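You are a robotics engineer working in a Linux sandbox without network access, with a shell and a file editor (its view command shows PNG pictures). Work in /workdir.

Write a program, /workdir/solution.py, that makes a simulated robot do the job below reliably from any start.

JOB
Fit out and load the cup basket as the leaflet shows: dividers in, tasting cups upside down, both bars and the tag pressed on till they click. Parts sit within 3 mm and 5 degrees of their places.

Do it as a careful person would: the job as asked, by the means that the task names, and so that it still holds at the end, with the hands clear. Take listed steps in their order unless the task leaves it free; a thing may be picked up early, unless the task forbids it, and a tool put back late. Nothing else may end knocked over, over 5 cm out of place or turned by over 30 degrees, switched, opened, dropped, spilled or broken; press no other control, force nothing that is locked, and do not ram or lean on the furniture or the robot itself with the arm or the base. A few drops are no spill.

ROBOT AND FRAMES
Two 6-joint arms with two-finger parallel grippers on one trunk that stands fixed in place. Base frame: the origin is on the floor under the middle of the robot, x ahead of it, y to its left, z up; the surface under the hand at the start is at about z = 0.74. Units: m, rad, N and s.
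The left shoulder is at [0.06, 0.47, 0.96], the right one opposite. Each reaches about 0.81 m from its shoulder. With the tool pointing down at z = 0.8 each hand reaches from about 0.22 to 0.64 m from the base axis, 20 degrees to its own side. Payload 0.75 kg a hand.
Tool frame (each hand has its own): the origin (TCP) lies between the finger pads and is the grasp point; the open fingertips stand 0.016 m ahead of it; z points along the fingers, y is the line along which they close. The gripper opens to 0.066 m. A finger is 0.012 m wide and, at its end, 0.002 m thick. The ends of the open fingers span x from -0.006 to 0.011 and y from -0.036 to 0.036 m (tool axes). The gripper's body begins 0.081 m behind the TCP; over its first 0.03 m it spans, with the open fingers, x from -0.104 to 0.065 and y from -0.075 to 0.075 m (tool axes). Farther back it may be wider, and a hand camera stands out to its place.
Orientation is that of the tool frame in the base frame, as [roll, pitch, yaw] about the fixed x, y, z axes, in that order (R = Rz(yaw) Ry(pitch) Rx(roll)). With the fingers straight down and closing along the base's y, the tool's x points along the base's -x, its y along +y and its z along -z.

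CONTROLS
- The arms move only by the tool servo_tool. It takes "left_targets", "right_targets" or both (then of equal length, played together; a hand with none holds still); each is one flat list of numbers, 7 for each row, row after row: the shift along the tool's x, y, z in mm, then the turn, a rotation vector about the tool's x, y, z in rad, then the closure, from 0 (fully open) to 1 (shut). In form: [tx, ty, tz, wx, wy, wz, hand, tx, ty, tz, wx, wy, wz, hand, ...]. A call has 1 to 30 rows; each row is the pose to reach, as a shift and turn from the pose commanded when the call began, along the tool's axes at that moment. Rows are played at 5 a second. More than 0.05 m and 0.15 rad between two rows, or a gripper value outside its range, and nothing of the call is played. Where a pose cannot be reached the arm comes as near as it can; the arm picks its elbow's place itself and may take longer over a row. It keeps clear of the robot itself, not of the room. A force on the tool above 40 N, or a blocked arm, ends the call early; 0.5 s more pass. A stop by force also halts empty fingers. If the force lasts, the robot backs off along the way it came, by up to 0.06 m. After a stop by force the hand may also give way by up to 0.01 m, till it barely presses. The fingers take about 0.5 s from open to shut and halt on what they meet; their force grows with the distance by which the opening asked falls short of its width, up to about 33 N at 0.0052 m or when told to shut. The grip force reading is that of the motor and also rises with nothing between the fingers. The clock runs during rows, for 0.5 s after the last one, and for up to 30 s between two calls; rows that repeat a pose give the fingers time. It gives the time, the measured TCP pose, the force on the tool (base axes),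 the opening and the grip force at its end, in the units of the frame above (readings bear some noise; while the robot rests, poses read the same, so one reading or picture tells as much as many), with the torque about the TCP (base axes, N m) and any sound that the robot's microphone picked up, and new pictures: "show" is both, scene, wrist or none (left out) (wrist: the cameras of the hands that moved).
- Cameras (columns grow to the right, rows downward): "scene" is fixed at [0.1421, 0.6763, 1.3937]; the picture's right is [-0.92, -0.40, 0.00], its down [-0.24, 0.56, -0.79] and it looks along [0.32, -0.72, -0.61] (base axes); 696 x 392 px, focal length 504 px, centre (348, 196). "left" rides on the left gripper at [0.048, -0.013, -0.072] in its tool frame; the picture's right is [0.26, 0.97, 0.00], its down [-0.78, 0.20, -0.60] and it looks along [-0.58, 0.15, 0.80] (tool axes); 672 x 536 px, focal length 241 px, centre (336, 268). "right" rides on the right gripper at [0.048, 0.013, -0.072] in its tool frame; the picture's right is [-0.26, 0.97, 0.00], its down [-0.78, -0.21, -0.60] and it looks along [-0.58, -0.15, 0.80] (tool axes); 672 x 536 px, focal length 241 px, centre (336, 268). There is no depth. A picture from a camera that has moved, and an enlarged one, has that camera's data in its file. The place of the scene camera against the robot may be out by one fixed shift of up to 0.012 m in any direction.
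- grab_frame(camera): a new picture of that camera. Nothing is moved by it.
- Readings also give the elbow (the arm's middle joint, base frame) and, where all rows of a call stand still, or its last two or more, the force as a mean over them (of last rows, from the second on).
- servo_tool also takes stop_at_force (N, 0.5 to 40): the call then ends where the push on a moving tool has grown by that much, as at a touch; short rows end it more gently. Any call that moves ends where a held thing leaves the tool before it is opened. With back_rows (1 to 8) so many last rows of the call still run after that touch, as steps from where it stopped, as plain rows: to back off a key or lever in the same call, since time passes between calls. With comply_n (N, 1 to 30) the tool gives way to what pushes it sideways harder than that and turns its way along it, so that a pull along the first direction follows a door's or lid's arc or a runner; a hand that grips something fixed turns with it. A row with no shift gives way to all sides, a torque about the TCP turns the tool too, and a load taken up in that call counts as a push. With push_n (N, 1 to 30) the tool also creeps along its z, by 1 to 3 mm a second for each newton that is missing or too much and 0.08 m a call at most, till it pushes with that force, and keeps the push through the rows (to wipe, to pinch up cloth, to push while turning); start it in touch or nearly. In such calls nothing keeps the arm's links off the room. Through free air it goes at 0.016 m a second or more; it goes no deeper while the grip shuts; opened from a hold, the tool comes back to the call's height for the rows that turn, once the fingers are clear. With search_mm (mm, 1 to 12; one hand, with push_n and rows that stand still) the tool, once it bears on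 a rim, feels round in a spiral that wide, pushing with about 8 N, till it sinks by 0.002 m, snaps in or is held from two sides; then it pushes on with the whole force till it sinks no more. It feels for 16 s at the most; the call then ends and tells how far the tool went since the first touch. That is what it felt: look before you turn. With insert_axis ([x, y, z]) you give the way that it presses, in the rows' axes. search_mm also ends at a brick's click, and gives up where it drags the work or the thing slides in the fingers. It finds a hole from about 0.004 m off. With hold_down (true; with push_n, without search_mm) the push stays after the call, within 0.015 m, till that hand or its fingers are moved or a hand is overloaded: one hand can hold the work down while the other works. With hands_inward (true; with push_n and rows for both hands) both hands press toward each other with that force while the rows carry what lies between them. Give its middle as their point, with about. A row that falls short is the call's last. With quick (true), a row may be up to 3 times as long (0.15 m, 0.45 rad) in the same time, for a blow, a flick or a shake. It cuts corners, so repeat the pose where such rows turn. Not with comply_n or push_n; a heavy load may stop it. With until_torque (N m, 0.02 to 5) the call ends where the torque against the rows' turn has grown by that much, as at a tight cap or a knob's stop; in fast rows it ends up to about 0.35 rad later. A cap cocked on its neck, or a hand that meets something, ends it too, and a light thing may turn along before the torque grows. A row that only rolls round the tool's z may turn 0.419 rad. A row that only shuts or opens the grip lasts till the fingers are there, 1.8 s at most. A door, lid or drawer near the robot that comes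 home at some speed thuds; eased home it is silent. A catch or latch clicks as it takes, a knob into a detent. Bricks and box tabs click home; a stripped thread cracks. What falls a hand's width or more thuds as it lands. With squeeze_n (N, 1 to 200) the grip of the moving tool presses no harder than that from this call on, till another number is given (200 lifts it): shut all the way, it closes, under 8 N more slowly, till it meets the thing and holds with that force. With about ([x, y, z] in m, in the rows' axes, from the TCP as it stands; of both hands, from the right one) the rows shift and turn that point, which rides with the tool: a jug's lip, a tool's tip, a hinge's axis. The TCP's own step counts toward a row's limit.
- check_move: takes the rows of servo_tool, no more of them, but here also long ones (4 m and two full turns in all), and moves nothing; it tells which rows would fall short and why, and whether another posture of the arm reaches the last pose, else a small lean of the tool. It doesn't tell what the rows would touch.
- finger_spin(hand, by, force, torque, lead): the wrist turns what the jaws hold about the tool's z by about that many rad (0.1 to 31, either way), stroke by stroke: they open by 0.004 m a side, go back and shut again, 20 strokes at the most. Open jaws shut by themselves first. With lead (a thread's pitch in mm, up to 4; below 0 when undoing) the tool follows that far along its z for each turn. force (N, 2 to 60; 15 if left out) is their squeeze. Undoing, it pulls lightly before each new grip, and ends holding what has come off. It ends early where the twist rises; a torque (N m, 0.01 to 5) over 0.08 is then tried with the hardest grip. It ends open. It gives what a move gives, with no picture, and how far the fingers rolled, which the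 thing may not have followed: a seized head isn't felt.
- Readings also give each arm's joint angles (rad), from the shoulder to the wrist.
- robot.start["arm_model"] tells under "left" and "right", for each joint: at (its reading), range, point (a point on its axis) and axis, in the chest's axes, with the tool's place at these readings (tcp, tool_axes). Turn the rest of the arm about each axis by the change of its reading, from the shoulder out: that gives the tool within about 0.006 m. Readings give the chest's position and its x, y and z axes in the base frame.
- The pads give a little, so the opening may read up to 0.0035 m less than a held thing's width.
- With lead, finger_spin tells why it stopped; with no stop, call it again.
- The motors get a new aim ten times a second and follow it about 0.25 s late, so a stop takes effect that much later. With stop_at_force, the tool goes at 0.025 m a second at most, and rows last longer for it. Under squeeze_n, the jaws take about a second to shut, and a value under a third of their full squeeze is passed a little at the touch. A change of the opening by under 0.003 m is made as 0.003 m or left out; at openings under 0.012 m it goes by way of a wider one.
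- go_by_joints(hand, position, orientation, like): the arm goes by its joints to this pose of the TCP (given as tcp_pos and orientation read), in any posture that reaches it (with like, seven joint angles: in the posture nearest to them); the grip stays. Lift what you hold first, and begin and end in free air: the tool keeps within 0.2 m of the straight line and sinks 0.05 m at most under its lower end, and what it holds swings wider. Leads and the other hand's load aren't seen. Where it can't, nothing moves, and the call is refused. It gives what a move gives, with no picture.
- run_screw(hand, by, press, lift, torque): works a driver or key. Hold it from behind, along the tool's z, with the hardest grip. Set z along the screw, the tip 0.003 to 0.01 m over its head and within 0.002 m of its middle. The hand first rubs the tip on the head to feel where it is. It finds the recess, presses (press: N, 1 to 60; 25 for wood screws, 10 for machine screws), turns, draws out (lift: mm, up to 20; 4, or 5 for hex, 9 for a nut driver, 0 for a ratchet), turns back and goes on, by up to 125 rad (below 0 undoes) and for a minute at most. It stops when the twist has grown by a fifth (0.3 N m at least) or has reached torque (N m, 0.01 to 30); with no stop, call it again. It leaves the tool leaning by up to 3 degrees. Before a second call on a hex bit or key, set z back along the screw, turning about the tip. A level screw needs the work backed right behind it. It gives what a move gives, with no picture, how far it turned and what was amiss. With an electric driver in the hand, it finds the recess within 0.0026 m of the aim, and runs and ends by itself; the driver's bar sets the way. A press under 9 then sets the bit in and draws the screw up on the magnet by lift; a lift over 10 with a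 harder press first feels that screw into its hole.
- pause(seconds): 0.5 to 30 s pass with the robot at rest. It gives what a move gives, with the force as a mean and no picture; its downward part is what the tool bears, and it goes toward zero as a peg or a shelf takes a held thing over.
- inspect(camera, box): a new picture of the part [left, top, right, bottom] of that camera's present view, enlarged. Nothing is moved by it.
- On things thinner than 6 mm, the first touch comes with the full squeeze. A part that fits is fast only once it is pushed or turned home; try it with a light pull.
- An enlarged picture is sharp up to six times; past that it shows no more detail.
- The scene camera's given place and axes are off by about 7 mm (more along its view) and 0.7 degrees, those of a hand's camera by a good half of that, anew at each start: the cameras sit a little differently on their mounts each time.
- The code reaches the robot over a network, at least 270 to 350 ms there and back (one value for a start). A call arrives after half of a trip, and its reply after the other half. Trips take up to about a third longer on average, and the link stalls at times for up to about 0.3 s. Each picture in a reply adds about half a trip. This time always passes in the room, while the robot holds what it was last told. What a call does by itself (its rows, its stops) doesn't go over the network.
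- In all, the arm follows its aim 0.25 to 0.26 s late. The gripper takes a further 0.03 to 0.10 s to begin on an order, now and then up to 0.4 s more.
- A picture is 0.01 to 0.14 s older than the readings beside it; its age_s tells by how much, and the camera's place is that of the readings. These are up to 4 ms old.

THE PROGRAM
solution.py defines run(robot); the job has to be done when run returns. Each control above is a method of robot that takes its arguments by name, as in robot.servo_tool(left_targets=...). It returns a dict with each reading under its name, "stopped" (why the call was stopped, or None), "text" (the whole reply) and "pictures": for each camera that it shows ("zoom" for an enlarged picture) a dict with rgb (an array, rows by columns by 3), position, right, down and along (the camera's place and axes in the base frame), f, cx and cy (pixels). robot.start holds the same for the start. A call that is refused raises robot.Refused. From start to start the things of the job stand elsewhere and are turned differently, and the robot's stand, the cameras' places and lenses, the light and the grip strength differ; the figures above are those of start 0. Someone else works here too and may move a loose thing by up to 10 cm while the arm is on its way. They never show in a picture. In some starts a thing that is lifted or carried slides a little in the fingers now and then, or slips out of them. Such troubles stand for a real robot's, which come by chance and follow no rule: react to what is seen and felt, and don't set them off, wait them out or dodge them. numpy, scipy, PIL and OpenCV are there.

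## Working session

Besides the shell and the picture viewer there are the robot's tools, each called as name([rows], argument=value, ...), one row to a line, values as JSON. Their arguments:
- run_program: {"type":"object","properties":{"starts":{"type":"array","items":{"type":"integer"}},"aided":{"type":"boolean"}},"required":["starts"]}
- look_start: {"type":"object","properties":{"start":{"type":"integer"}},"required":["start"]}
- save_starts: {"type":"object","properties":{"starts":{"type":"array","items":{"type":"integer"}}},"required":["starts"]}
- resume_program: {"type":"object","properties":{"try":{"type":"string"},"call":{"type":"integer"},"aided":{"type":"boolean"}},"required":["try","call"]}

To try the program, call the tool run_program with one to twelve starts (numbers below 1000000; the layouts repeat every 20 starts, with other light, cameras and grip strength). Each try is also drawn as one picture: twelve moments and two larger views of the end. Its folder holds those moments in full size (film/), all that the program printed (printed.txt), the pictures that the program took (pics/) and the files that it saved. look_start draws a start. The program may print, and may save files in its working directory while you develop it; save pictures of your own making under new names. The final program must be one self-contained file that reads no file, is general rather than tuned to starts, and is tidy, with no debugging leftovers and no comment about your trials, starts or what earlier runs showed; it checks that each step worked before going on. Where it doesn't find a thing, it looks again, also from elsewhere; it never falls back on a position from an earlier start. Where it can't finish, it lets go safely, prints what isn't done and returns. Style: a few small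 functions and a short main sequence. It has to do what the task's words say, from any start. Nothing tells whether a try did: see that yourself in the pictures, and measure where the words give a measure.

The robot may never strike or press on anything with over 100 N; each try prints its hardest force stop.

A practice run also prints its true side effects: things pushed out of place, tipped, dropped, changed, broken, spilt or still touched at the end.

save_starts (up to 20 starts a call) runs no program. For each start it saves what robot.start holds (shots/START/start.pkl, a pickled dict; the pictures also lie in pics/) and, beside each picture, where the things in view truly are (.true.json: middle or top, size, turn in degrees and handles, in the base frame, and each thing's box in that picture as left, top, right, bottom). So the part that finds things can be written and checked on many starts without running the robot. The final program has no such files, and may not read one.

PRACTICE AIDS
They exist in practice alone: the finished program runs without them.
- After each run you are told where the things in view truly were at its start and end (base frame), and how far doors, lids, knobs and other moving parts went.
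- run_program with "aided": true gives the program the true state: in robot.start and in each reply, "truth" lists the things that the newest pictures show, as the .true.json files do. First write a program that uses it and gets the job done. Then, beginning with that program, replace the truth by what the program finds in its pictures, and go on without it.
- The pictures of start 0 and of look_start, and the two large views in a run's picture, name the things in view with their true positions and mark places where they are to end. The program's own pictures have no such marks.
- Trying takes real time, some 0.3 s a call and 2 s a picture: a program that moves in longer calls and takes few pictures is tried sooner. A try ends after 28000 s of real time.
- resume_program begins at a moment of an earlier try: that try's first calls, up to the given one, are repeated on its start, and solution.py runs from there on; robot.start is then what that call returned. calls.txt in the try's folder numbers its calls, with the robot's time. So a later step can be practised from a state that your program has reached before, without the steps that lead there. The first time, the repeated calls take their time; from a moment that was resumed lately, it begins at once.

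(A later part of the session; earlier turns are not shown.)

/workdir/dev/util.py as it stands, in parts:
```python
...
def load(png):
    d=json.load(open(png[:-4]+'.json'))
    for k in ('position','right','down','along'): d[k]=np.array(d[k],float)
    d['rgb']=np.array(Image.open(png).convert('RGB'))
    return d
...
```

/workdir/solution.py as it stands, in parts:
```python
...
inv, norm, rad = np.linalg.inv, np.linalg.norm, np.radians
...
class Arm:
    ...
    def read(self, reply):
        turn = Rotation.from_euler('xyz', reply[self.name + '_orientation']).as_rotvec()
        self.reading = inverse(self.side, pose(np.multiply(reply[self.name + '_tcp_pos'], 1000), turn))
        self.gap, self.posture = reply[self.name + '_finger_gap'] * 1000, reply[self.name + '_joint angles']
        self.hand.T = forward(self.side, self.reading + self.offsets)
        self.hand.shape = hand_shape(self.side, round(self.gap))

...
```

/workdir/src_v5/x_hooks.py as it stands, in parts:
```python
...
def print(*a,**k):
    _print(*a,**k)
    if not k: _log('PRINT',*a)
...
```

```bash
cd /workdir && cat src/p1_shapes.py src/p2_vision.py
```

```text
# ---------------------------------------------------------------- shapes

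def box(xs, ys, zs):
    return np.array(list(itertools.product(xs, ys, zs)), float)


def rounded(xs, ys, zs, radius):
    """A box with rounded edges."""
    corners, ball = box(xs, ys, zs), unit(box((0, 1), (0, 1), (0, 1))[1:])
    return (corners[:, None] + radius * np.sign(corners - corners.mean(0))[:, None] * (ball - 1)).reshape(-1, 3)


def sheet(*outline):
    """A piece of divider, from its corners along y and z."""
    return np.array([(x, y, z) for x in (-2, 2) for y, z in outline], float)


def mirrored(*pieces):
    return [piece * (1, side, 1) for piece in pieces for side in (-1, 1)]


def circle(radius, z):
    angle = np.arange(36) * np.pi / 18
    return np.c_[radius * np.cos(angle), radius * np.sin(angle), np.full(36, z)]


def hole(middle, a, b, normal):
    """The four sides of a hole with half widths a and b, as marks."""
    corners = np.add(middle, np.array([[-1, -1], [1, -1], [1, 1], [-1, 1]]) @ [a, b])
    return [(.85 * p + .15 * q, .15 * p + .85 * q, normal) for p, q in zip(corners, np.roll(corners, 1, 0))]


class Shape:
    """Convex pieces and marks on them, kept as planes and edge points. The key is a plainer shape to search by."""

    def __init__(self, colour, pieces, marks=(), step=2.5, key=None):
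        hulls = [ConvexHull(piece) for piece in pieces]
        planes = [np.unique(hull.equations.round(6), axis=0) for hull in hulls]
        self.colour, self.key = colour, key or self
        self.planes, self.firsts = np.vstack(planes), np.cumsum([0, *map(len, planes[:-1])])
        edges = [(a, b, n, n, -1) for a, b, n in marks]
        for k, hull in enumerate(hulls):
            normals = hull.equations[:, :3]
            for (i, corner), j in np.ndenumerate(hull.neighbors):
                if i < j and normals[i] @ normals[j] < .99999:
                    edges.append((*hull.points[np.delete(hull.simplices[i], corner)], normals[i], normals[j], k))
        a, b, n1, n2, owner = (np.array(column) for column in zip(*edges))
        lengths = norm(b - a, axis=1)
        at = np.arange(step / 2, lengths.sum(), step)
        i = np.searchsorted(lengths.cumsum(), at)
        points = b[i] + (a - b)[i] * ((lengths.cumsum()[i] - at) / lengths[i])[:, None]
        buried = (self.distances(points) < .01) & (owner[i, None] != np.arange(len(pieces))) & (owner[i, None] >= 0)
        self.points, i = points[~buried.any(1)], i[~buried.any(1)]
        self.along, self.faces, self.outward = unit(b - a)[i], np.stack([n1[i], n2[i]]), unit(n1 + n2)[i]
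        self.lengthwise = (abs(self.along[:, 1]) > .9) & (abs(self.points[:, 1]) < .9 * self.points[:, 1].max())
        self.sharp = (owner[i] < 0) | ((n1 * n2).sum(1)[i] < .3)

    def distances(self, points):
        """For each point and piece, about how far the point lies outside it."""
        return np.maximum.reduceat(points @ self.planes[:, :3].T + self.planes[:, 3], self.firsts, 1)

    def hides(self, points, eye):
        """Which points lie behind one of the pieces, or deep in it."""
        near, far = (p @ self.planes[:, :3].T + self.planes[:, 3] for p in (points + 2 * unit(eye - points), eye))
        cuts = near / (near - far + 1e-9)
        enter = np.maximum.reduceat(np.where(near >= far, cuts, 0), self.firsts, 1)
        leave = np.minimum.reduceat(np.where(near < far, cuts, 1), self.firsts, 1)
        return (np.maximum(enter, 0) < leave).any(1)

    def edges_from(self, eye, i=slice(None)):
        """Which points lie on the outline and which on a crease that faces the eye."""
        first, second = (eye @ n[i].T > (n[i] * self.points[i]).sum(1) for n in self.faces)
        return first != second, first & second & self.sharp[i]


def basket_shape():
    """The basket's x runs away from the tag's holder, its y along the bars; heights count from its feet's tops."""
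    pieces, marks = [box((-72, 72), (-108, 108), (0, 4))], []
    for s in (-1, 1):
        pieces += [box((s * 72, s * 76), (-112, 112), (0, 40)), box((-72, 72), (s * 108, s * 112), (0, 40)),
                   box((-103, -89), (s * 16.4, s * 20.7), (3, 29.4))]
        for k in (-1, 1):
            x = 36 * k
            pieces += [box((k * 2.3, k * 5.6), (s * 103, s * 108), (4, 38.6)),
                       box((x - 13.5, x + 13.5), (s * 112, s * 124), (0, 67)),
                       box((x - 13.5, x + 13.5), (s * 119.9, s * 124), (67, 78))]
            for m in (-1, 1):
                pieces += [box((s * 67, s * 72), (x + m * 2.3, x + m * 5.6), (4, 38.6)),
                           box((x + m * 9.3, x + m * 13.5), (s * 109.6, s * 119.9), (67, 74.3))]
        for y in (-72, 0, 72):
            for i, j in itertools.product((-20, 0, 20), range(-22, 23, 11)):
                marks += hole((36 * s + i, y + j, 4), (7.8, 0, 0), (0, 2.8, 0), (0, 0, 1))
            for j, (x, side) in itertools.product((-18, -6, 6, 18), ((76, 1), (71.9, -1))):
                marks += hole((s * x, y + j, 23.3), (0, 3, 0), (0, 0, 8.75), (s * side, 0, 0))
    pieces += [box((-105, -76), (-21, 21), (0, 3)), box((-97.9, -94.3), (-16.4, 16.4), (3, 26.4))]
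    blocks = [box((-76, 76), (-112, 112), (0, 40)), box((-104, -76), (-21, 21), (0, 31)),
              *mirrored(*(box((x - 13.5, x + 13.5), (112, 124), (0, 78)) for x in (-36, 36)))]
    feet = (0, 0, 3.5)
    return Shape('blue', np.add(pieces, feet), [(a + feet, b + feet, normal) for a, b, normal in marks], 3.5,
                 Shape('blue', np.add(blocks, feet)))


def cup_shape():
    """A cup that stands on its rim, with the edges of its band as marks."""
    band = [(p, q, unit(p * (1, 1, 0))) for ring in (circle(27.85, 9.5), circle(27.55, 13.7))
            for p, q in zip(ring, np.roll(ring, 1, 0))]
    rings = (28.5, 0), (24.5, 58.6), (23.25, 61.55), (20.3, 62.8)
    return Shape('cream', [np.vstack([circle(*ring) for ring in rings])], band)


def long_shape():
    end, slot, top = 107.5, 20.3, 41.5
    lower = sheet((-end, slot), (-end, 3), (3 - end, 0), (end - 3, 0), (end, 3), (end, slot))
    middle = sheet((-33.6, slot), (-33.6, top - 2), (-31.6, top), (31.6, top), (33.6, top - 2), (33.6, slot))
    outer = sheet((38.4, slot), (38.4, top - 2), (40.4, top), (end, top), (end, slot))
    return Shape(None, [lower, middle, *mirrored(outer)], step=1.5)


def short_shape():
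    end, slot, top = 71.4, 21, 41.5
    upper = sheet((-end, slot), (-end, top), (end, top), (end, slot))
    leg = sheet((2.4, slot), (2.4, 2), (4.4, 0), (end - 3, 0), (end, 3), (end, slot))
    return Shape(None, [upper, *mirrored(leg)], step=1.5)


def rack_shape():
    base = [box((-46.5, 46.5), (-60.3, 60.3), (0, 3))]
    pegs = mirrored(*(box((x + 3 * s, x + 7.3 * s), (45.3, 58.7), (3, 20)) for x in (-34, 0, 34) for s in (-1, 1)))
    return Shape('dark', base + pegs, key=Shape('dark', base))


def finger(side, length):
    """The corners of a finger's wedge, from its tip back by the given length."""
    tip, back = box((-.9, 8.6), (0, side * 2.5), [16]), box((-9.8, 13.9), (side * 2.4, side * 12.6), [-9])
    return np.vstack([tip, tip + (back - tip) * length / 25])


@functools.lru_cache
def hand_shape(side, gap):
    """The fingers, the camera and the gripper's body."""
    return Shape(None, [finger(s, 97) + (0, s * gap / 2, 0) for s in (-1, 1)]
                 + [box((39, 65), (-26 * side, 0), (-93, -67)), box((-104, 45), (-75, 75), (-200, -81))], step=6)


def resting(shape, *turn):
    """The pose of a shape that is rolled over by so many degrees and set down with its middle over the origin."""
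    T = pose(turn=rad(turn))
    low, high = carry(T, shape.points).min(0), carry(T, shape.points).max(0)
    return flat(*-(low + high)[:2] / 2, -low[2]) @ T


BASKET, CUP, LONG, SHORT, RACK = basket_shape(), cup_shape(), long_shape(), short_shape(), rack_shape()
BAR = Shape('orange', [rounded((-9, 9), (-118.7, 118.7), (0, 16), 1.8)])
TAG = Shape('green', [rounded((-7.5, 7.5), (-16, 16), (12, 27.8), 1.4)]
            + [box((s * 2.2, s * 7.5), (-16, 16), (0, 12)) for s in (-1, 1)], step=1)
FINGERTIPS = Shape('dark', [finger(s, 25) + (0, 33 * s, 0) for s in (-1, 1)], step=1)



# ---------------------------------------------------------------- seeing

class Thing:
    """A shape at a pose in its holder's frame."""

    def __init__(self, shape, T, holder=None):
        self.shape, self.T, self.holder, self.doubts = shape, T, holder, 0

    def world(self):
        return self.holder.world() @ self.T if self.holder else self.T


def colour_cast(picture):
    """How a camera tints grey, from a picture of the mostly grey room."""
    rgb = picture['rgb'].reshape(-1, 3).astype(np.float32)
    logs = np.log(rgb[(rgb.min(1) > 60) & (rgb.max(1) < 245)] + 8)
    return np.median(logs - logs.mean(1, keepdims=True), 0)


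class View:
    """A picture, its camera, and how much each pixel has each colour."""

    def __init__(self, picture, camera, cast):
        self.camera, self.f = camera, picture['f']
        self.centre = np.array([picture['cx'], picture['cy']]) - .5
        rgb = cv2.GaussianBlur(picture['rgb'].astype(np.float32), (0, 0), .8)
        self.image = np.sqrt(rgb / 255 + .01)
        self.clear = np.pad(np.ones(np.subtract(rgb.shape[:2], 8), np.uint8), 4)
        r, g, b = np.moveaxis(np.log(rgb + 8) - cast, 2, 0)
        grey = (r + g + b) / 3
        self.colours = {'blue': ramp(b - r, .25, .55), 'green': ramp(g - np.maximum(r, b), .12, .3),
                        'orange': ramp(r - g, .22, .42) * ramp(r - b, .5, .8), 'dark': ramp(grey, 5.1, 4.1),
                        'cream': ramp((r + g) / 2 - b, .02, .12) * ramp(abs(r - g), .25, .15) * ramp(grey, 3.8, 4.2),
                        'light': grey}

    def relative(self, thing):
        return inv(self.camera.world()) @ thing.world()

    def pixels(self, points):
        """Where points in the camera's frame show."""
        return self.centre + self.f * points[..., :2] / np.maximum(points[..., 2:], 1)

    def blank(self, corners):
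        """Rule out what lies behind a convex body, given in the camera's frame."""
        outline = cv2.convexHull(np.clip(self.pixels(corners), -2e4, 2e4).astype(np.int32))
        cv2.fillConvexPoly(self.clear, outline, 0)
        cv2.polylines(self.clear, [outline], True, 0, int(4 + self.f / 60))

    def shows(self, pixels):
        u, v = np.moveaxis(np.clip(pixels, 0, np.subtract(self.clear.shape[::-1], 1)).astype(int), -1, 0)
        return self.clear[v, u] > 0

    def sample(self, pixels, colour=None):
        image = self.colours[colour] if colour else self.image
        return cv2.remap(image, pixels.astype(np.float32), None, cv2.INTER_LINEAR, borderMode=cv2.BORDER_REPLICATE)


def visible_edges(view, thing, scene):
    """The indices of the thing's edge points that are in sight, and which of them are on its outline."""
    shape, C = thing.shape, view.relative(thing)
    outline, crease = shape.edges_from(inv(C)[:3, 3])
    i = np.flatnonzero((outline | crease) & view.shows(view.pixels(carry(C, shape.points))))
    for other in {thing, *scene}:
        D = inv(view.relative(other))
        if other.shape.distances(D[None, :3, 3]).min() > 0:
            i = i[~other.shape.hides(carry(D @ C, shape.points[i]), D[:3, 3])]
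    return i, outline[i]


def match_edges(view, thing, scene, reach):
    """Look across each visible edge point, by up to reach mm, for an edge in the picture."""
    shape, C = thing.shape, view.relative(thing)
    i, outline = visible_edges(view, thing, scene)
    points = carry(C, shape.points[i])
    at, zoom = view.pixels(points), view.f / points[:, 2]
    along = unit(view.pixels(points + shape.along[i] @ C[:3, :3].T) - at)
    across = along[:, ::-1] * (-1, 1)
    across *= np.sign(((view.pixels(points + shape.outward[i] @ C[:3, :3].T) - at) * across).sum(1) + 1e-9)[:, None]
    if not len(i):
        return i, at, across, zoom, np.zeros(0, bool)
    step = np.maximum(reach * zoom, 2)[:, None] / 12
    offsets, half = np.arange(-13, 14) * step, np.maximum(step, .8)

    def profile(shift, colour=None):
        line = at[:, None] + (offsets + shift)[..., None] * across[:, None]
        return sum(view.sample(line + k * along[:, None], colour) for k in (-1, 0, 1)) / 3

    contrast = norm(profile(half) - profile(-half), axis=2)
    merit = np.minimum(contrast, .1) * np.exp(-1.5 * (np.arange(-13, 14) / 12) ** 2)
    if shape.colour:
        inner, outer = profile(-half - 1.5, shape.colour), profile(half + 1.5, shape.colour)
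        merit *= .15 + ramp(np.where(outline[:, None], 1.2 * inner - outer, np.maximum(inner, outer)), .05, .5)
    before, here, after = contrast[:, :-2], contrast[:, 1:-1], contrast[:, 2:]
    merit = merit[:, 1:-1] * (here >= before) * (here > after) * (here > .015)
    peak = (np.arange(len(i)), merit.argmax(1))
    fine = (before - after)[peak] / (2 * np.minimum((before - 2 * here + after)[peak], -1e-9))
    found = merit[peak] > 0
    offset = np.where(found, peak[1] - 12 + fine, 0)[:, None] * step
    return i, at + offset * across, across, zoom, found


def fit(views, spreads, scene=(), reaches=(4, 2.5, 1.5, 1)):
    """Move things and cameras, each by about its spread, till the things' edges lie on the pictures'.

    Gives the share of edge points that ended on an edge, for the thing, or the ends of one, that fits worst.
    """
    things, starts = [thing for thing in spreads if thing.shape], [thing.T for thing in spreads]
    scale = np.ravel(list(spreads.values()))
    state, free = np.zeros(len(scale)), np.flatnonzero(scale)

    def errors(state):
        for thing, T, part in zip(spreads, starts, (state * scale).reshape(-1, 2, 3)):
            thing.T = T @ pose(*part)
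        return np.concatenate([((view.pixels(carry(view.relative(thing), thing.shape.points[i])) - at) * across).sum(1)
                               / (.3 + .2 * reach * zoom) for view, thing, i, at, across, zoom, _ in sights])

    for reach in reaches:
        sights = [(view, thing, *match_edges(view, thing, scene, reach)) for view in views for thing in things]
        trust = np.concatenate([sight[-1] * min(1, 150 / (1 + sight[-1].sum())) for sight in sights])
        for _ in range(3):
            error = errors(state)
            slopes = np.array([errors(state + 1e-4 * np.eye(len(state))[k]) - error for k in free]) / 1e-4
            weighted = slopes * trust / (1 + error ** 2)
            state[free] -= np.linalg.solve(weighted @ slopes.T + np.eye(len(free)), weighted @ error + state[free])
        good = (abs(errors(state)) < 1.2) & (trust > 0)
    group = np.concatenate([2 * things.index(thing) + thing.shape.lengthwise[i] for _, thing, i, *_ in sights])
    hits, counts = (np.bincount(group, weights, 2 * len(things)).reshape(-1, 2).cumsum(1) for weights in (good, None))
    return (hits / np.maximum(counts, 8)).min()


def rate(view, shape, places, width):
    """How well the shape's outline parts its colour from the rest at each of many places."""
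    if len(places) > 1000:
        return np.concatenate([rate(view, shape, half, width) for half in np.array_split(places, 2)])
    C, shape = inv(view.camera.world()) @ places, shape.key
    i = np.arange(0, len(shape.points), 1 + len(shape.points) // 300)
    outline = shape.edges_from(inv(C)[:, :3, 3], i)[0]
    (rows, columns), picked, spots = view.clear.shape, np.flatnonzero(outline), []
    for side in (-width, width):
        points = np.c_[shape.points[i] + side * shape.outward[i], np.ones(len(i))].T.astype(np.float32)
        x, y, z = ((C[:, axis].astype(np.float32) @ points).take(picked) for axis in range(3))
        u, v = (np.clip(view.f * a / np.maximum(z, 1) + centre + .5, 0, size - 1).astype(int)
                for a, centre, size in zip((x, y), view.centre, (columns, rows)))
        spots.append(v * columns + u)
    image = view.colours[shape.colour].ravel() if shape.colour else view.image.reshape(-1, 3)
    step = image.take(spots[0], 0) - image.take(spots[1], 0)
    step = (step if shape.colour else np.minimum(8 * norm(step, axis=1), 1)) * view.clear.take(spots[1])
    return np.bincount(picked // len(i), step, len(places)) / np.maximum(outline.sum(1), 1)


def seek(views, shape, T, spread, widths):
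    """The best-rated place near T, by drawing ever closer round the best of many random places."""
    random, mean, root = np.random.default_rng(0), np.zeros(6), np.diag(spread)
    for width in widths:
        twists = mean + random.normal(size=(1500, 6)) @ root
        scores = sum(rate(view, shape, T @ poses(twists), width) for view in views)
        best = twists[np.argsort(scores - .003 * norm(twists / np.add(spread, 1e-9), axis=1) ** 2)[-40:]]
        mean = best.mean(0)
        root = 1.2 * np.linalg.qr((best - mean) / len(best) ** .5, 'r')
    return T @ pose(mean[:3], mean[3:])


def locate(views, thing, spread, scene, widths=(1, 2, 3)):
    """Fit a thing from where it is thought to be, else from likely places ever farther off; gives how well."""
    start, world, fits = thing.T, thing.world(), []
    for width in (0, *widths):
        if width:
            likely = seek(views, thing.shape, world, np.multiply(spread, width), (3, 2.5, 2, 1.5, 1))
            thing.T = start @ inv(world) @ likely
        fits.append((fit(views, {thing: spread}, scene, (4, 3, 2, 1.5, 1)) - .08 * (width > 0), thing.T))
        if fits[-1][0] > .75:
            break
    support, thing.T = max(fits, key=lambda fitted: fitted[0])
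    return support


def on_table(shape, T, shift, turn):
    """The spread of a shape that can only slide and turn on the table."""
    up = abs(T[2, :3]).round()
    return np.r_[shift * (1 - up), turn * up * (1, 1, shape is not CUP)]


def scan(views, shape, middle, half, count, rest=np.eye(4), basket=None):
    """Up to count places, best first, where the shape seems to rest on the table round the middle."""
    size = np.ptp(carry(rest, shape.key.points), axis=0)
    step = np.clip(size.max() / 20, 4, 8)
    xs, ys = (np.arange(m - h, m + h, step) for m, h in zip(middle, half))
    spots, tinted = box(xs, ys, [middle[2]]).reshape(len(xs), len(ys), 3), False
    for view, side in itertools.product(views, (-.4, -.2, .2, .4)):
        at = view.pixels(carry(inv(view.camera.world()), spots + size * (side, 0, .5)))
        tinted |= view.shows(at) & (view.sample(at, shape.colour) > (.15 if shape is RACK else .4))
    if basket:
        tinted &= (abs(carry(inv(basket.T), spots)) > (80, 120, np.inf)).any(2)
    if not tinted.any():
        return []
    spread = on_table(shape, rest, step, 3 * step / size.max())
    yaws = np.arange(-np.pi / 2, np.pi / 2, spread[3:].max() or np.pi)
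    places = poses(np.array([(*spot, 0, 0, yaw) for spot in spots[tinted] for yaw in yaws])) @ rest
    scores, found = sum(rate(view, shape, places, step) for view in views), []
    while len(found) < count and scores.max() > .15:
        found.append(seek(views, shape, places[scores.argmax()], spread, (step, 3, 2)))
        scores[shape.distances(carry(inv(found[-1]), places[:, :3, 3])).min(1) < 15] = 0
    return found


def refind(views, thing, scene, widths=(1, 2, 3)):
    """Fit a thing that rests about where it was; gives how well."""
    return locate(views, thing, on_table(thing.shape, thing.world(), 3, .025), scene, widths)


def refind_fallen(views, thing, rests, middle, scene, support):
    """Give a thing another way of resting near the middle, if that fits clearly better; tells whether it did."""
    fits = [(max(support + .15, .55), thing.T)]
    for rest in rests:
        for T in scan(views, thing.shape, middle, (30, 30), 1, rest):
            thing.T = T
            fits.append((refind(views, thing, scene, (1,)), thing.T))
    thing.T = max(fits, key=lambda fitted: fitted[0])[1]
    return thing.T is not fits[0][1]
```

```bash
cd /workdir && cat src/x_hooks.py src/x_stress.py; ls runs | tail -5; ls runs/039* | head -30; ls dev
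```

```text
# ================= development hooks (not part of the final program)
import pickle,time,io,sys,traceback
np.set_printoptions(suppress=True,linewidth=200,precision=1)
_G=globals(); _N=[0]; _CALL=[0]; _PIC=[None]
_SH={id(v):k for k,v in list(_G.items()) if isinstance(v,Shape)}
_hs=hand_shape
def hand_shape(side,gap):
    s=_hs(side,gap); _SH[id(s)]=(side,gap); return s
import argparse
class _P(pickle.Pickler):
    def reducer_override(self,o):
        return (argparse.Namespace,(),o.__dict__) if isinstance(o,Thing) else NotImplemented
    def persistent_id(self,o):
        if isinstance(o,Shape): return ('S',_SH[id(o)])
        if isinstance(o,View): return ('V',o.src,o.camera,o.cast,np.packbits(o.clear))
_vi=View.__init__
def _vinit(self,picture,camera,cast): _vi(self,picture,camera,cast); self.src,self.cast=_PIC[0],cast
View.__init__=_vinit
def _ov(v,things,scene):
    im=(255*((v.image**2-.01).clip(0,1))**.8).astype(np.uint8)
    for t,c in zip(things[::-1],((255,0,0),(255,255,0),(0,255,0))):
        i,o=visible_edges(v,t,scene); p=np.floor(v.pixels(carry(v.relative(t),t.shape.points[i]))+.5).astype(int); im[p[:,1],p[:,0]]=c
    return im
_SUP=[None]; _fit=fit
def fit(*a,**k): _SUP[0]=_fit(*a,**k); return _SUP[0]

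_LOC=[0]; _loc=locate
def locate(*a): r=_loc(*a); _LOC[0]=round(100*r); return r
def _log(*a): print(f'[{_CALL[0]}]',*a,file=open('trace.txt','a'))
def _wrapv(name):
    f=_G[name]
    def g(views,*a,**k):
        things=[x for x in a if isinstance(x,Thing)]; T0=[t.T for t in things]
        if len(views)<3 and not _IN[0]:
            with open(f'v{_CALL[0]:03d}_{name}.pkl','wb') as fh: _P(fh).dump((views,a,k))
        r=f(views,*a,**k)
        if len(views)<3 and not _IN[0]:
            cv2.imwrite(f'v{_CALL[0]:03d}_{name}.jpg',np.hstack([_ov(v,things,a[len(things)]) for v in views])[...,::-1],[1,92])
            if name=='align' or not _IN[0]: _log(name,round(100*r),_LOC[0],*[twist(inv(A)@t.T)*[1,1,1,57.3,57.3,57.3] for A,t in zip(T0,things)])
        return r
    _G[name]=g
for _n in('refind','align'): _wrapv(_n)
_IN=[0]; _rf=refind_fallen
def refind_fallen(views,thing,rests,middle,scene,support):
    _IN[0]=1; r=_rf(views,thing,rests,middle,scene,support); _IN[0]=0; _log('fallen',r,thing.T[2,:3])
    if r: cv2.imwrite(f'v{_CALL[0]:03d}_refind.jpg',_ov(views[0],[thing],scene)[...,::-1])
    return r
class _R:
    def __init__(s,r): s.r=r; s.start=r.start; s.Refused=r.Refused
    def __getattr__(s,n):
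        def f(**k):
            _CALL[0]+=1; r=getattr(s.r,n)(**k)
            if n in('grab_frame','inspect'): _PIC[0]=_CALL[0]
            else:
                h='left' if 'left_targets' in k or k.get('hand')=='left' else 'right'
                t=' | '.join(l for l in r['text'].split('\n') if any(w in l.lower() for w in('heard',)))
                open('log.txt','a').write(f"{_CALL[0]} {n} {h} {[(a,b) for a,b in k.items() if 'targets' not in a]} rows {len(k.get(h+'_targets',[]))//7} tcp {np.multiply(r[h+'_tcp_pos'],1000)} F {r[h+'_ft_force']} gap {r[h+'_finger_gap']} {r[h+'_gripper_force']} stopped {r['stopped']} {t}\n")
                if r['stopped'] or t: _log('stop:',str(r['stopped'])[:70],t[:100],r[h+'_ft_force']); open('texts.txt','a').write(f"--- {_CALL[0]}\n{r['text']}\n")
            return r
        return f
def _wrapm(name,desc):
    f=getattr(Bench,name)
    def g(self,*a,**k):
        try: return f(self,*a,**k)
        finally: _log(name,desc(self,*a,**k))
    setattr(Bench,name,g)
_wrapm('take',lambda b,kind,part,p:f"{kind.name} {part.world()[:2,3]} {p.arm.name} up {part.world()[2,:3]} tilt {np.degrees(np.arccos(-p.grip.pick[2,2])):.0f} g {p.grip.pick[1,3]:.0f} w {p.grip.width} cost {p.cost:.1f} gap {p.arm.gap:.1f}")
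_wrapm('survey',lambda b:f"B {b.basket.T[:3,3]} edge {b.edge or 0:.0f} "+' '.join(f"{_SH[id(t.shape)]}{t.T[:2,3].round().astype(int)}" for t in b.scene()[1:] if t and not t.holder))
_wrapm('press_home',lambda b,p,a,m,f:f'{f} clicks {a.clicked}')
_wrapm('put_down',lambda b,a,p,T:f'{T.world()[:3,3]}')
_ovw=Bench.overview
def _o(self):
    views=_ovw(self)
    with open(f's{_CALL[0]:03d}.pkl','wb') as fh: _P(fh).dump(views)
    with open(f'sb{_CALL[0]:03d}.pkl','wb') as fh: _dumpb(self,fh)
    return views
Bench.overview=_o
_watch=Bench.watch
def _w(self,arm,part,place):
    m=_watch(self,arm,part,place)
    _log('  miss',twist(inv(flat(*place[:3,3]))@inv(self.basket.T)@part.world()@inv(place)@flat(*place[:3,3]))*[1,1,1,57.3,57.3,57.3],'held' if part.holder is arm.hand else 'FREE',_SH[id(part.shape)])
    return m
Bench.watch=_w
class _PB(_P):
    def persistent_id(self,o):
        if isinstance(o,_R): return ('R',)
        if isinstance(o,np.ndarray) and o.size>1e5: return ('Z',o.shape)
        return _P.persistent_id(self,o)
def _dumpb(self,fh): _PB(fh).dump(({k:v for k,v in self.__dict__.items() if k not in('arms','sidesteps')},[{k:v for k,v in a.__dict__.items() if k not in('last','mate')} for a in self.arms]))
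_fp=Bench.fit_part
def _f(self,kind,place):
    with open(f'ck{_CALL[0]:03d}.pkl','wb') as fh: _dumpb(self,fh)
    _log('STEP',len(self.fitted),'cpu',round(time.process_time()))
    return _fp(self,kind,place)
Bench.fit_part=_f
_CK=None #CK
if _CK:
    import base64
    _work=work
    _AT=[0]
    def work(bench):
        _AT[0]+=1
        if _AT[0]>1: return _work(bench)
        class U(pickle.Unpickler):
            def find_class(s,m,n): return (lambda:Thing(None,None)) if n=='Namespace' else super().find_class(m,n)
            def persistent_load(s,p):
                return bench.arms[0].robot if p[0]=='R' else np.zeros(p[1],np.uint8) if p[0]=='Z' else _G[p[1]] if isinstance(p[1],str) else hand_shape(*p[1])
        b,arms=U(io.BytesIO(base64.b64decode(_CK))).load(); bench.__dict__.update(b)
        for a,d in zip(bench.arms,arms): a.clicked=False; a.__dict__.update(d)
        #INJECT
        for kind,place in STEPS[len(bench.fitted):]: bench.fit_part(kind,place)
    def _ai(self,robot,name): self.robot=robot
    Arm.__init__=_ai
_read=Arm.read; _REC=[]
def _rd(self,reply):
    _read(self,reply); self.last=reply
Arm.read=_rd
_play=Arm.play
def _pl(self,commands,**k):
    try: return _play(self,commands,**k)
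    finally: _REC.append((_CALL[0],self.side,self.command,self.reading,self.last[self.name+'_ft_force'],self.last[self.name+'_wrist_torque'],commands[-2:]))
Arm.play=_pl
_run=run
_print=print
def print(*a,**k):
    _print(*a,**k)
    if not k: _log('PRINT',*a)
def run(robot):
    t0=time.process_time()
    try: _run(_R(robot))
    except Exception: _log('CRASH',traceback.format_exc()); raise
    finally: pickle.dump(_REC,open('rec.pkl','wb')); print('cpu',round(time.process_time()-t0))

# ---- stress test: drop things on purpose
_RNG=[None]; _DROP={id(CUP):.45,id(BAR):.35,id(TAG):.8}; _DONE=set()
_bring=Bench.bring; _mv=Arm.move
def _b(self,arm,part,T):
    if _RNG[0] is None: _RNG[0]=np.random.default_rng(int(self.table*1e4)%100000)
    r=_RNG[0]; n=len(self.fitted)
    if T[2,3]>self.table+35 and abs(T[2,2])>.99 and norm((T-self.basket.T)[:2,3])<110 and n not in _DONE:
        _DONE.add(n)
        if r.random()<_DROP.get(id(part.shape),0):
            got=[]; arm.move=lambda *g,**k:got.extend(g); _bring(self,arm,part,T); del arm.move
            path=[P for A,B in zip([arm.hand.T,*got],got) for P in between(A,B,8)]
            d=np.cumsum([norm((B-A)[:3,3]) for A,B in zip([arm.hand.T,*path],path)]); L=r.uniform(40,130)
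            k=min(np.searchsorted(d,L),len(path)-1); P=path[k]; tilt=r.choice([0,0,20,-20,30])*(part.shape is not BAR)
            P=P@pose((0,0,14))@pose(turn=(0,rad(tilt),0))@pose((0,0,-14))
            arm.move(*path[:k:3],P,step=22); _log('DROP',_SH[id(part.shape)],(P@part.T)[:3,3]-(0,0,self.table),tilt)
            arm.grip(66); arm.move(flat(z=72)@arm.hand.T); arm.grip(0)
            raise Trouble('test drop')
    return _bring(self,arm,part,T)
Bench.bring=_b
_per=persist
def persist(step,bench,tries): return _per(step,bench,tries+8*(tries>5))
039_start15
039_start16
039_start3
039_start7
039_start9
runs/039_start1:
calls.txt
ck071.pkl
ck100.pkl
ck124.pkl
ck154.pkl
ck183.pkl
ck204.pkl
ck236.pkl
ck302.pkl
ck328.pkl
ck359.pkl
ck424.pkl
ck455.pkl
ck486.pkl
ck514.pkl
ck541.pkl
ck586.pkl
ck617.pkl
ck647.pkl
film
film.png
log.txt
pics
printed.txt
rec.pkl
s037.pkl
s071.pkl
s204.pkl
s236.pkl
al1.py
al2.py
al3.py
al4.py
an1.py
an2.py
an3.py
an4.py
an5.py
an6.py
an7.py
b.sh
bar1.py
boot.py
boot2.py
bs.sh
build.sh
cal11.py
ck.py
core.py
cups.py
det.py
det2.py
det3.py
ed.py
fing.py
fing2.py
kin.py
lay.py
lib0.py
mb2.py
mb3.py
mb4.py
mbasket.py
met.py
met2.py
met3.py
met4.py
met5.py
met6.py
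mr1.py
mr2.py
mr3.py
mr4.py
mt.py
par.sh
plan1.py
r1.py
r2.py
r3.py
r4.py
r5.py
r6.py
re1.py
re2.py
re3.py
re4.py
rep.py
st.py
stiff.py
sv.py
sv2.py
t1.py
t10.py
t11.py
t12.py
t13.py
t14.py
t15.py
t16.py
t2.py
t3.py
t4.py
t5.py
t6.py
t7.py
t8.py
t9.py
tr.sh
util.py
v.py
```

```bash
cd /workdir && awk '$1>=590 && $1<=622' runs/039_start16/log.txt | cut -c1-220; grep -n -E '^\[(59|60|61|62)[0-9]\]' runs/039_start16/trace.txt | cut -c1-200; cat runs/039_start16/texts.txt | tail -60 | cut -c1-400
```

```text
590 servo_tool left [] rows 4 tcp [312.7  37.7 788.3] F [1.2, -3.2, -0.6] gap 0.0307 32.6 stopped None 
591 servo_tool left [] rows 4 tcp [310.7  41.5 786.9] F [-1.2, 1.4, -1.2] gap 0.0307 33.2 stopped None 
592 servo_tool left [] rows 4 tcp [311.4  39.3 788.4] F [-3.0, 2.4, -1.0] gap 0.0307 33.2 stopped None 
593 servo_tool left [] rows 8 tcp [311.5  40.4 761.8] F [-0.8, 2.3, -0.2] gap 0.0307 33.0 stopped None 
594 servo_tool left [] rows 5 tcp [311.9  40.  762.9] F [-1.7, 2.6, -0.2] gap 0.0399 0.1 stopped None 
595 servo_tool left [] rows 10 tcp [312.2  38.8 836.1] F [-0.3, 0.2, -0.7] gap 0.0399 0.1 stopped None 
596 servo_tool left [] rows 5 tcp [312.5  38.5 836.1] F [1.5, -0.8, -0.2] gap 0.0657 0.1 stopped None 
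597 servo_tool left [] rows 30 tcp [293.9  22.4 889.7] F [0.0, 5.1, 1.4] gap 0.0657 0.1 stopped None 
598 servo_tool left [] rows 15 tcp [288.2  17.1 829.6] F [0.6, -0.3, 0.6] gap 0.0657 0.0 stopped None 
600 servo_tool left [] rows 9 tcp [305.7  33.3 781.8] F [0.0, 0.1, -0.4] gap 0.0479 0.0 stopped None 
602 servo_tool left [('stop_at_force', 25)] rows 8 tcp [305.4  34.  758.1] F [-0.8, 3.9, -0.1] gap 0.0479 0.1 stopped None 
603 servo_tool left [('squeeze_n', 200)] rows 5 tcp [305.5  33.8 758.3] F [-0.8, 0.7, -0.6] gap 0.0307 33.1 stopped None 
604 servo_tool left [] rows 30 tcp [305.8  33.3 786.4] F [0.8, -3.5, -2.9] gap 0.0307 33.6 stopped None 
605 servo_tool left [] rows 30 tcp [308.8  35.4 786.2] F [-2.9, 5.3, 0.7] gap 0.0307 33.0 stopped None 
606 servo_tool left [] rows 30 tcp [308.7  35.6 784.6] F [2.4, -6.4, -2.4] gap 0.0307 33.2 stopped None 
607 servo_tool left [] rows 11 tcp [308.8  36.6 790.8] F [-0.1, 0.3, -0.7] gap 0.0307 32.9 stopped None 
608 servo_tool left [] rows 8 tcp [309.3  34.3 768.8] F [1.7, -4.9, 1.2] gap 0.0307 32.9 stopped None 
609 servo_tool left [] rows 5 tcp [309.1  34.2 768.8] F [0.1, 2.4, 1.0] gap 0.0399 0.1 stopped None 
610 servo_tool left [] rows 10 tcp [308.4  34.6 770.3] F [-0.9, 1.7, -1.0] gap 0.0399 0.1 stopped None 
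611 servo_tool left [] rows 5 tcp [308.2  33.6 771.6] F [-0.2, 1.2, -1.2] gap 0.0657 0.1 stopped None 
612 servo_tool left [] rows 20 tcp [329.5  53.6 798.6] F [1.8, -2.7, -0.6] gap 0.0657 0.0 stopped None 
614 servo_tool left [] rows 8 tcp [328.9  46.5 757.2] F [-5.0, 9.3, 21.9] gap 0.0495 5.3 stopped None 
616 servo_tool left [] rows 11 tcp [328.6  46.7 757.2] F [-2.5, 1.5, 4.9] gap 0.0488 2.7 stopped stopped in row 2 (left hand): the force on the tool passed its limit at 60 N (the readings are from after the stop); the co
617 servo_tool left [] rows 6 tcp [326.5  50.3 816.8] F [-0.6, 0.1, -2.6] gap 0.0479 0.1 stopped None 
618 go_by_joints left [('hand', 'left'), ('position', [0.33057382303699445, 0.04481944020568974, 0.8302907418219405]), ('like', [0.935, 0.648, 0.0, 1.447, 0.206, 1.018, -1.51]), ('orientation', [3.097917418925186, 0.1852
619 servo_tool left [] rows 27 tcp [ 302.2  380.4 1030.7] F [-1.3, 0.3, -1.1] gap 0.066 0.0 stopped None 
620 go_by_joints left [('hand', 'left'), ('position', [0.30507441068381, 0.3783541712757554, 1.0356933362884209]), ('like', [0.358, -0.4, 0.0, 2.072, -0.003, 1.363, 0.021]), ('orientation', [-3.1391979329843944, 0.127705
621 go_by_joints right [('hand', 'right'), ('position', [0.3064835413841841, -0.3789984607265216, 1.0358747243329929]), ('like', [0.363, -0.384, 0.0, 2.058, -0.017, 1.356, 0.021]), ('orientation', [-3.1268532312744015, 0
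622 servo_tool left [] rows 17 tcp [ 463.1  414.1 1039.2] F [0.3, -0.4, -0.6] gap 0.066 0.1 stopped None 
202:[596] put_down [325.6  58.2 748. ]
203:[599] refind 73 73 [0.  0.4 2.3 0.5 0.  0. ]
204:[601] refind 55 55 [ 0.  -0.6  0.2  0.2  0.   0. ]
205:[603] take tag [323.7  56.6] left up [-1. -0.  0.] tilt 42 g 0 w 32 cost 5.7 gap 30.7
206:[611] put_down [315.8  48.4 740.5]
207:[613] refind 96 96 [0.  2.6 0.  0.  0.  0.2]
208:[615] refind 86 86 [-0.4  0.4  0.   0.   0.   0. ]
209:[616] stop: stopped in row 2 (left hand): the force on the tool passed its limit a  [-2.5, 1.5, 4.9]
210:[618] take tag [318.2  46.5] left up [0. 0. 1.] tilt 10 g 0 w 32 cost 0.8 gap 47.9
211:[618] PRINT Trouble: stopped in row 2 (left hand): the force on the tool passed its limit at 60 N (the readings are from after the stop); the commanded pose is now the measured one
left_joint angles: [0.616, 0.799, 0.0, 1.068, -0.03, 0.988, 0.117]
left_elbow: [0.2689, 0.3219, 1.1259]
right_tcp_pos: [0.4181, -0.0735, 0.9899]
right_orientation: [-3.119, 0.791, -1.992]
right_ft_force: [-0.1, 0.3, 0.0]
right_wrist_torque: [-0.01, 0.0, -0.01]
right_finger_gap: 0.066
right_gripper_force: 0.1
right_joint angles: [0.737, 0.211, 0.0, 1.737, 0.571, 0.511, -0.81]
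right_elbow: [0.1501, -0.389, 1.241]
left joints allow a turn about the tool's z of: [3.142, -2.793]
chest position: [0.0, 0.0, 0.9599]
chest axes: [[1.0, 0.0, 0.0], [0.0, 1.0, 0.0], [0.0, 0.0, 1.0]]
heard: snap
--- 616
time: 1540.6
left_tcp_pos: [0.3286, 0.0467, 0.7572]
left_orientation: [3.117, 0.185, 0.805]
left_ft_force: [-2.5, 1.5, 4.9]
left_wrist_torque: [0.17, 0.11, 0.01]
left_finger_gap: 0.0488
left_gripper_force: 2.7
left_joint angles: [0.935, 0.764, 0.0, 1.457, 0.23, 0.878, -1.545]
left_elbow: [0.209, 0.268, 1.1348]
right_tcp_pos: [0.3072, -0.3795, 1.0311]
right_orientation: [-3.128, 0.112, -2.796]
right_ft_force: [0.2, 0.3, 0.2]
right_wrist_torque: [0.03, 0.01, 0.01]
right_finger_gap: 0.066
right_gripper_force: 0.0
right_joint angles: [0.363, -0.384, 0.0, 2.058, -0.017, 1.356, 0.019]
right_elbow: [0.006, -0.49, 1.26]
left joints allow a turn about the tool's z of: [1.396, -4.538]
chest position: [-0.0001, 0.0, 0.9599]
chest axes: [[1.0, 0.0, 0.0002], [0.0, 1.0, -0.0001], [-0.0002, 0.0001, 1.0]]
stops so far: 1, the hardest at 60 N
stopped in row 2 (left hand): the force on the tool passed its limit at 60 N (the readings are from after the stop); the commanded pose is now the measured one
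--- 666
time: 1664.8
left_tcp_pos: [0.4227, 0.1148, 0.8061]
left_orientation: [-3.14, 0.192, 2.37]
left_ft_force: [-0.8, 0.9, 1.8]
left_wrist_torque: [-0.01, -0.07, -0.03]
left_finger_gap: 0.0
left_gripper_force: 23.3
left_joint angles: [0.775, 0.614, 0.0, 1.555, 0.002, 0.782, 0.0]
left_elbow: [0.2181, 0.315, 1.171]
right_tcp_pos: [0.4184, -0.0734, 0.989]
right_orientation: [-3.112, 0.794, -1.986]
right_ft_force: [-0.6, -0.6, 0.1]
right_wrist_torque: [-0.02, 0.01, -0.03]
right_finger_gap: 0.066
right_gripper_force: 0.0
right_joint angles: [0.738, 0.211, 0.0, 1.742, 0.574, 0.503, -0.817]
right_elbow: [0.15, -0.3889, 1.2409]
left joints allow a turn about the tool's z of: [2.967, -2.967]
chest position: [0.0, 0.0, 0.9599]
chest axes: [[1.0, 0.0, 0.0], [0.0, 1.0, 0.0], [0.0, 0.0, 1.0]]
heard: snap
stops so far: 1, the hardest at 60 N
```

```bash
cd /workdir && cat > tmp/recv.py <<'E'
import sys,pickle,numpy as np
np.set_printoptions(suppress=True,linewidth=200,precision=1)
g={}
exec(open('/workdir/solution.py').read(),g)
rec=pickle.load(open(sys.argv[1]+'/rec.pkl','rb'))
a,b=int(sys.argv[2]),int(sys.argv[3])
for c,side,cmd,rd,F,Tq,last in rec:
    if a<=c<=b:
        Tc,Tr=g['forward'](side,cmd),g['forward'](side,rd)
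        print(c,side,'cmd',Tc[:3,3],'rd',Tr[:3,3],'e(mrad)',(cmd-rd)*1000,'q',np.round(rd,2).tolist(),'span %.0f'%np.linalg.norm(g['wrist_from_shoulder'](side,Tc)))
E
python tmp/recv.py runs/039_start16 585 622
```

```text
585 1 cmd [406.5 276.3 770.3] rd [399.1 280.  761. ] e(mrad) [  1.8 -17.5 -12.1  -2.3   1.9   2.7] q [-0.51, 0.5, 1.96, 0.0, 0.66, -0.53] span 388
586 1 cmd [406.5 276.3 770.3] rd [399.3 279.9 761.2] e(mrad) [  0.8 -17.1 -12.    0.6   2.3  -0.5] q [-0.51, 0.5, 1.96, -0.0, 0.66, -0.52] span 388
588 1 cmd [315.4  33.1 801. ] rd [312.8  40.1 786.8] e(mrad) [ -2.2 -22.2 -11.6  -0.9   2.6  -4. ] q [-1.04, 0.71, 1.42, 0.0, 0.98, 1.31] span 497
589 1 cmd [315.4  33.1 801. ] rd [312.8  40.5 787.1] e(mrad) [ -1.5 -21.1 -12.6  -4.4   1.7  -1.4] q [-1.04, 0.71, 1.42, 0.0, 0.98, 1.3] span 497
590 1 cmd [315.4  33.1 801. ] rd [312.7  37.7 788.3] e(mrad) [ -1.  -21.8  -6.6   3.2   3.3  -1.9] q [-1.04, 0.71, 1.42, -0.0, 0.98, 1.3] span 497
591 1 cmd [315.4  33.1 801. ] rd [310.7  41.5 786.9] e(mrad) [  1.8 -20.9 -13.7  -6.4  -6.2  -0.9] q [-1.04, 0.71, 1.42, 0.01, 0.99, 1.3] span 497
592 1 cmd [315.4  33.1 801. ] rd [311.4  39.3 788.4] e(mrad) [  0.  -20.   -9.6   2.   -3.   -3.3] q [-1.04, 0.71, 1.42, -0.0, 0.99, 1.31] span 497
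593 1 cmd [315.7  32.6 775.9] rd [311.5  40.4 761.8] e(mrad) [  0.3 -21.2 -13.7  -2.7   1.2  -0.4] q [-1.04, 0.76, 1.43, 0.0, 0.93, 1.3] span 497
594 1 cmd [315.7  32.6 775.9] rd [311.9  40.  762.9] e(mrad) [ -0.2 -21.6  -8.4  -2.   -5.6  -1.3] q [-1.04, 0.76, 1.42, 0.0, 0.94, 1.3] span 497
595 1 cmd [315.1  34.4 848.6] rd [312.2  38.8 836.1] e(mrad) [  0.7 -20.   -8.6  -0.1  -0.5  -1.2] q [-1.04, 0.63, 1.39, 0.0, 1.1, 1.3] span 503
596 1 cmd [315.1  34.4 848.6] rd [312.5  38.5 836.1] e(mrad) [  0.5 -20.7  -7.4  -0.4  -0.1  -1.2] q [-1.04, 0.63, 1.39, 0.0, 1.1, 1.3] span 503
598 1 cmd [291.   12.7 845.5] rd [288.2  17.1 829.6] e(mrad) [  0.9 -24.4 -11.2   9.3   5.3   3.6] q [-1.35, 1.01, 0.91, 0.68, 1.69, -2.23] span 569
600 1 cmd [308.1  28.  795.4] rd [305.7  33.3 781.8] e(mrad) [  1.4 -24.9  -5.9   2.4   0.5   4.4] q [-1.32, 1.05, 1.01, 0.7, 1.56, -2.29] span 557
602 1 cmd [307.6  27.8 771.3] rd [305.4  34.  758.1] e(mrad) [ -0.3 -22.6  -7.8   4.4   2.    4.6] q [-1.32, 1.09, 1.0, 0.7, 1.53, -2.31] span 558
603 1 cmd [307.6  27.8 771.3] rd [305.5  33.8 758.3] e(mrad) [ -0.5 -23.1  -5.8   4.7   0.7   0.1] q [-1.32, 1.09, 1.0, 0.7, 1.53, -2.3] span 558
607 1 cmd [310.3  30.4 804.8] rd [308.8  36.6 790.8] e(mrad) [ -1.7 -26.1  -5.    3.3  -1.9  -3.7] q [-1.28, 0.97, 1.08, 0.62, 1.49, 0.88] span 548
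608 1 cmd [310.4  29.7 779.7] rd [309.3  34.3 768.8] e(mrad) [ -1.3 -18.3  -6.6   2.1   5.   -2.3] q [-1.29, 1.01, 1.07, 0.63, 1.45, 0.86] span 549
609 1 cmd [310.4  29.7 779.7] rd [309.1  34.2 768.8] e(mrad) [ -0.9 -18.4  -6.3   2.2   4.7  -2.1] q [-1.29, 1.01, 1.07, 0.63, 1.45, 0.86] span 549
610 1 cmd [302.4  20.2 850.5] rd [308.4  34.6 770.3] e(mrad) [ -19.1 -126.8  -45.2   -6.1  114.2   68.5] q [-1.29, 1.01, 1.07, 0.62, 1.46, 0.86] span 555
611 1 cmd [302.4  20.2 850.5] rd [308.2  33.6 771.6] e(mrad) [ -18.1 -127.1  -39.8   -5.7  109.9   65.4] q [-1.29, 1.01, 1.06, 0.62, 1.47, 0.86] span 555
612 1 cmd [325.1  45.2 874.8] rd [329.5  53.6 798.6] e(mrad) [ -19.  -128.1  -51.6   22.3  140.7  -53.4] q [-0.93, 0.67, 1.47, -0.21, 0.97, 1.53] span 497
614 1 cmd [323.5  37.7 814.4] rd [328.9  46.5 757.2] e(mrad) [ -20.3 -108.2  -16.4   21.3   99.7  -47.7] q [-0.94, 0.76, 1.46, -0.23, 0.87, 1.54] span 492
618 1 cmd [330.6  44.8 830.3] rd [327.5  48.9 817.6] e(mrad) [  0.5 -20.7  -8.6  -0.9   3.4   1.5] q [-0.94, 0.65, 1.45, -0.21, 1.01, 1.51] span 493
619 1 cmd [ 305.1  378.4 1035.7] rd [ 302.2  380.4 1030.7] e(mrad) [ -0.8  -3.2 -12.6  -3.6  -4.    0.7] q [-0.36, -0.4, 2.07, 0.0, 1.36, -0.02] span 362
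622 1 cmd [ 464.7  413.4 1049.7] rd [ 463.1  414.1 1039.2] e(mrad) [  1.4 -15.  -14.3  -5.2  -0.1  -2.9] q [-0.14, 0.15, 1.45, 0.0, 1.52, 1.42] span 493
```

```bash
cd /workdir && grep -E '^ *(60[7-9]|61[0-2])[ :]' runs/039_start16/calls.txt | cut -c1-600; head -c 1500 runs/039_start16/calls.txt; echo; grep -rhi -E 'short|reach|clear of|itself' runs/0[23]*/texts.txt runs/0[23]*/printed.txt 2>/dev/null | cut -c1-260 | sed 's/[0-9.]\+/N/g' | sort | uniq -c | sort -rn | head -20
```

```text
607 1522.7 s servo_tool
608 1525.2 s servo_tool
609 1527.7 s servo_tool
610 1528.7 s servo_tool
611 1530.8 s servo_tool
612 1535.7 s servo_tool
1 1.5 s go_by_joints
2 3.8 s go_by_joints
3 7.4 s servo_tool
4 7.8 s grab_frame
5 11.7 s servo_tool
6 12.0 s grab_frame
7 15.7 s servo_tool
8 16.1 s inspect
9 19.4 s servo_tool
10 19.8 s inspect
11 25.2 s servo_tool
12 25.6 s inspect
13 30.6 s servo_tool
14 34.3 s servo_tool
15 34.6 s grab_frame
16 38.8 s servo_tool
17 39.1 s grab_frame
18 43.7 s servo_tool
19 44.1 s inspect
20 48.2 s servo_tool
21 48.5 s inspect
22 54.3 s servo_tool
23 54.6 s inspect
24 61.5 s servo_tool
25 65.9 s servo_tool
26 66.3 s grab_frame
27 71.4 s servo_tool
28 71.8 s grab_frame
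29 77.2 s servo_tool
30 77.5 s grab_frame
31 82.2 s servo_tool
32 86.5 s servo_tool
33 86.8 s grab_frame
34 92.0 s servo_tool
35 92.4 s grab_frame
36 97.7 s servo_tool
37 98.0 s grab_frame
38 117.2 s servo_tool
39 121.5 s servo_tool
40 121.9 s inspect
41 125.1 s servo_tool
42 125.4 s inspect
43 128.6 s servo_tool
44 130.6 s servo_tool
45 137.3 s servo_tool
46 141.6 s servo_tool
47 141.9 s inspect
48 142.4 s inspect
49 145.1 s servo_tool
50 146.8 s servo_tool
51 148.4 s servo_tool
52 150.5 s servo_tool
53 150.9 s inspect
54 151.4 s inspect
55 155.0 s servo_tool
56 155.3 s inspect
57 155.9 s inspect
58 158.7 s servo_tool
59 161.5 s servo_tool
60 163.7 s servo_tool
61 164.1 s inspect
62 164.6 s inspect
63 170.1 s servo_tool
64 173.6 s servo_tool
65 173.9 s inspect
66 176.9 s servo_tool
67 177.2 s inspect
68 180.4 s servo_tool
69 182.5 s servo_tool
70 189.4 s servo_tool
71 192.6 s servo_tool
72 196.9 s servo_tool
73 197.2 s inspe
     67 Trouble: no cup within reach is found
      6 Trouble: no short divider within reach is found
      6 Trouble: no short divider is found
      4 Trouble: the short divider is no longer where it was
      2 left [ N -N  N] left hand would fall short: row N (row N: the arm would meet the robot's body; short by N m and N rad; no clear posture reaches the last pose from here)
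      2 [N] take short divider [N  N] right tilt N g -N w N gap N
      2 [N] survey B [N  N N] edge N CUP[N N] CUP[ N -N] CUP[ N -N] CUP[N N] CUP[ N -N] CUP[N N] BAR[N N] BAR[ N -N] TAG[N N] RACK[N  N] SHORT[N  N] SHORT[N  N] LONG[N  N]
      2 Trouble: the short divider is beside its place
      1 right [N  N N] right hand would fall short: row N (row N: the arm would meet the robot's body; short by N m and N rad; another posture of the arm reaches the last pose)
      1 right [N  N N] every row is in reach
      1 left [N -N N] left hand would fall short: row N (row N: the arm would meet the robot's body; short by N m and N rad; another posture of the arm reaches the last pose)
      1 left [N -N N] every row is in reach
      1 left [ N -N  N] left hand would fall short: row N (row N: joint N at its end (N is at the shoulder); short by N m and N rad; no clear posture reaches the last pose from here; it does with the tool turned by [-N, -N, -N] rad about the bas
      1 [N] take short divider [N  N] left tilt N g -N w N gap N
      1 [N] take short divider [N  N ] left tilt N g -N w N gap N
      1 [N] survey B [N  N  N] edge N CUP[ N -N] CUP[N N] CUP[ N -N] CUP[N N] CUP[ N -N] CUP[N N] BAR[N N] BAR[ N -N] TAG[N N] RACK[N  N] SHORT[N  N] SHORT[N  N] LONG[N  N]
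      1 Trouble: the short divider jams
      1 Trouble: the bar is out of reach
      1 Not done: short divider, short divider, cup, cup, cup, cup, cup, cup, bar, bar, tag
      1    placed short divider [-N -N  N] [-N   N -N ]
```

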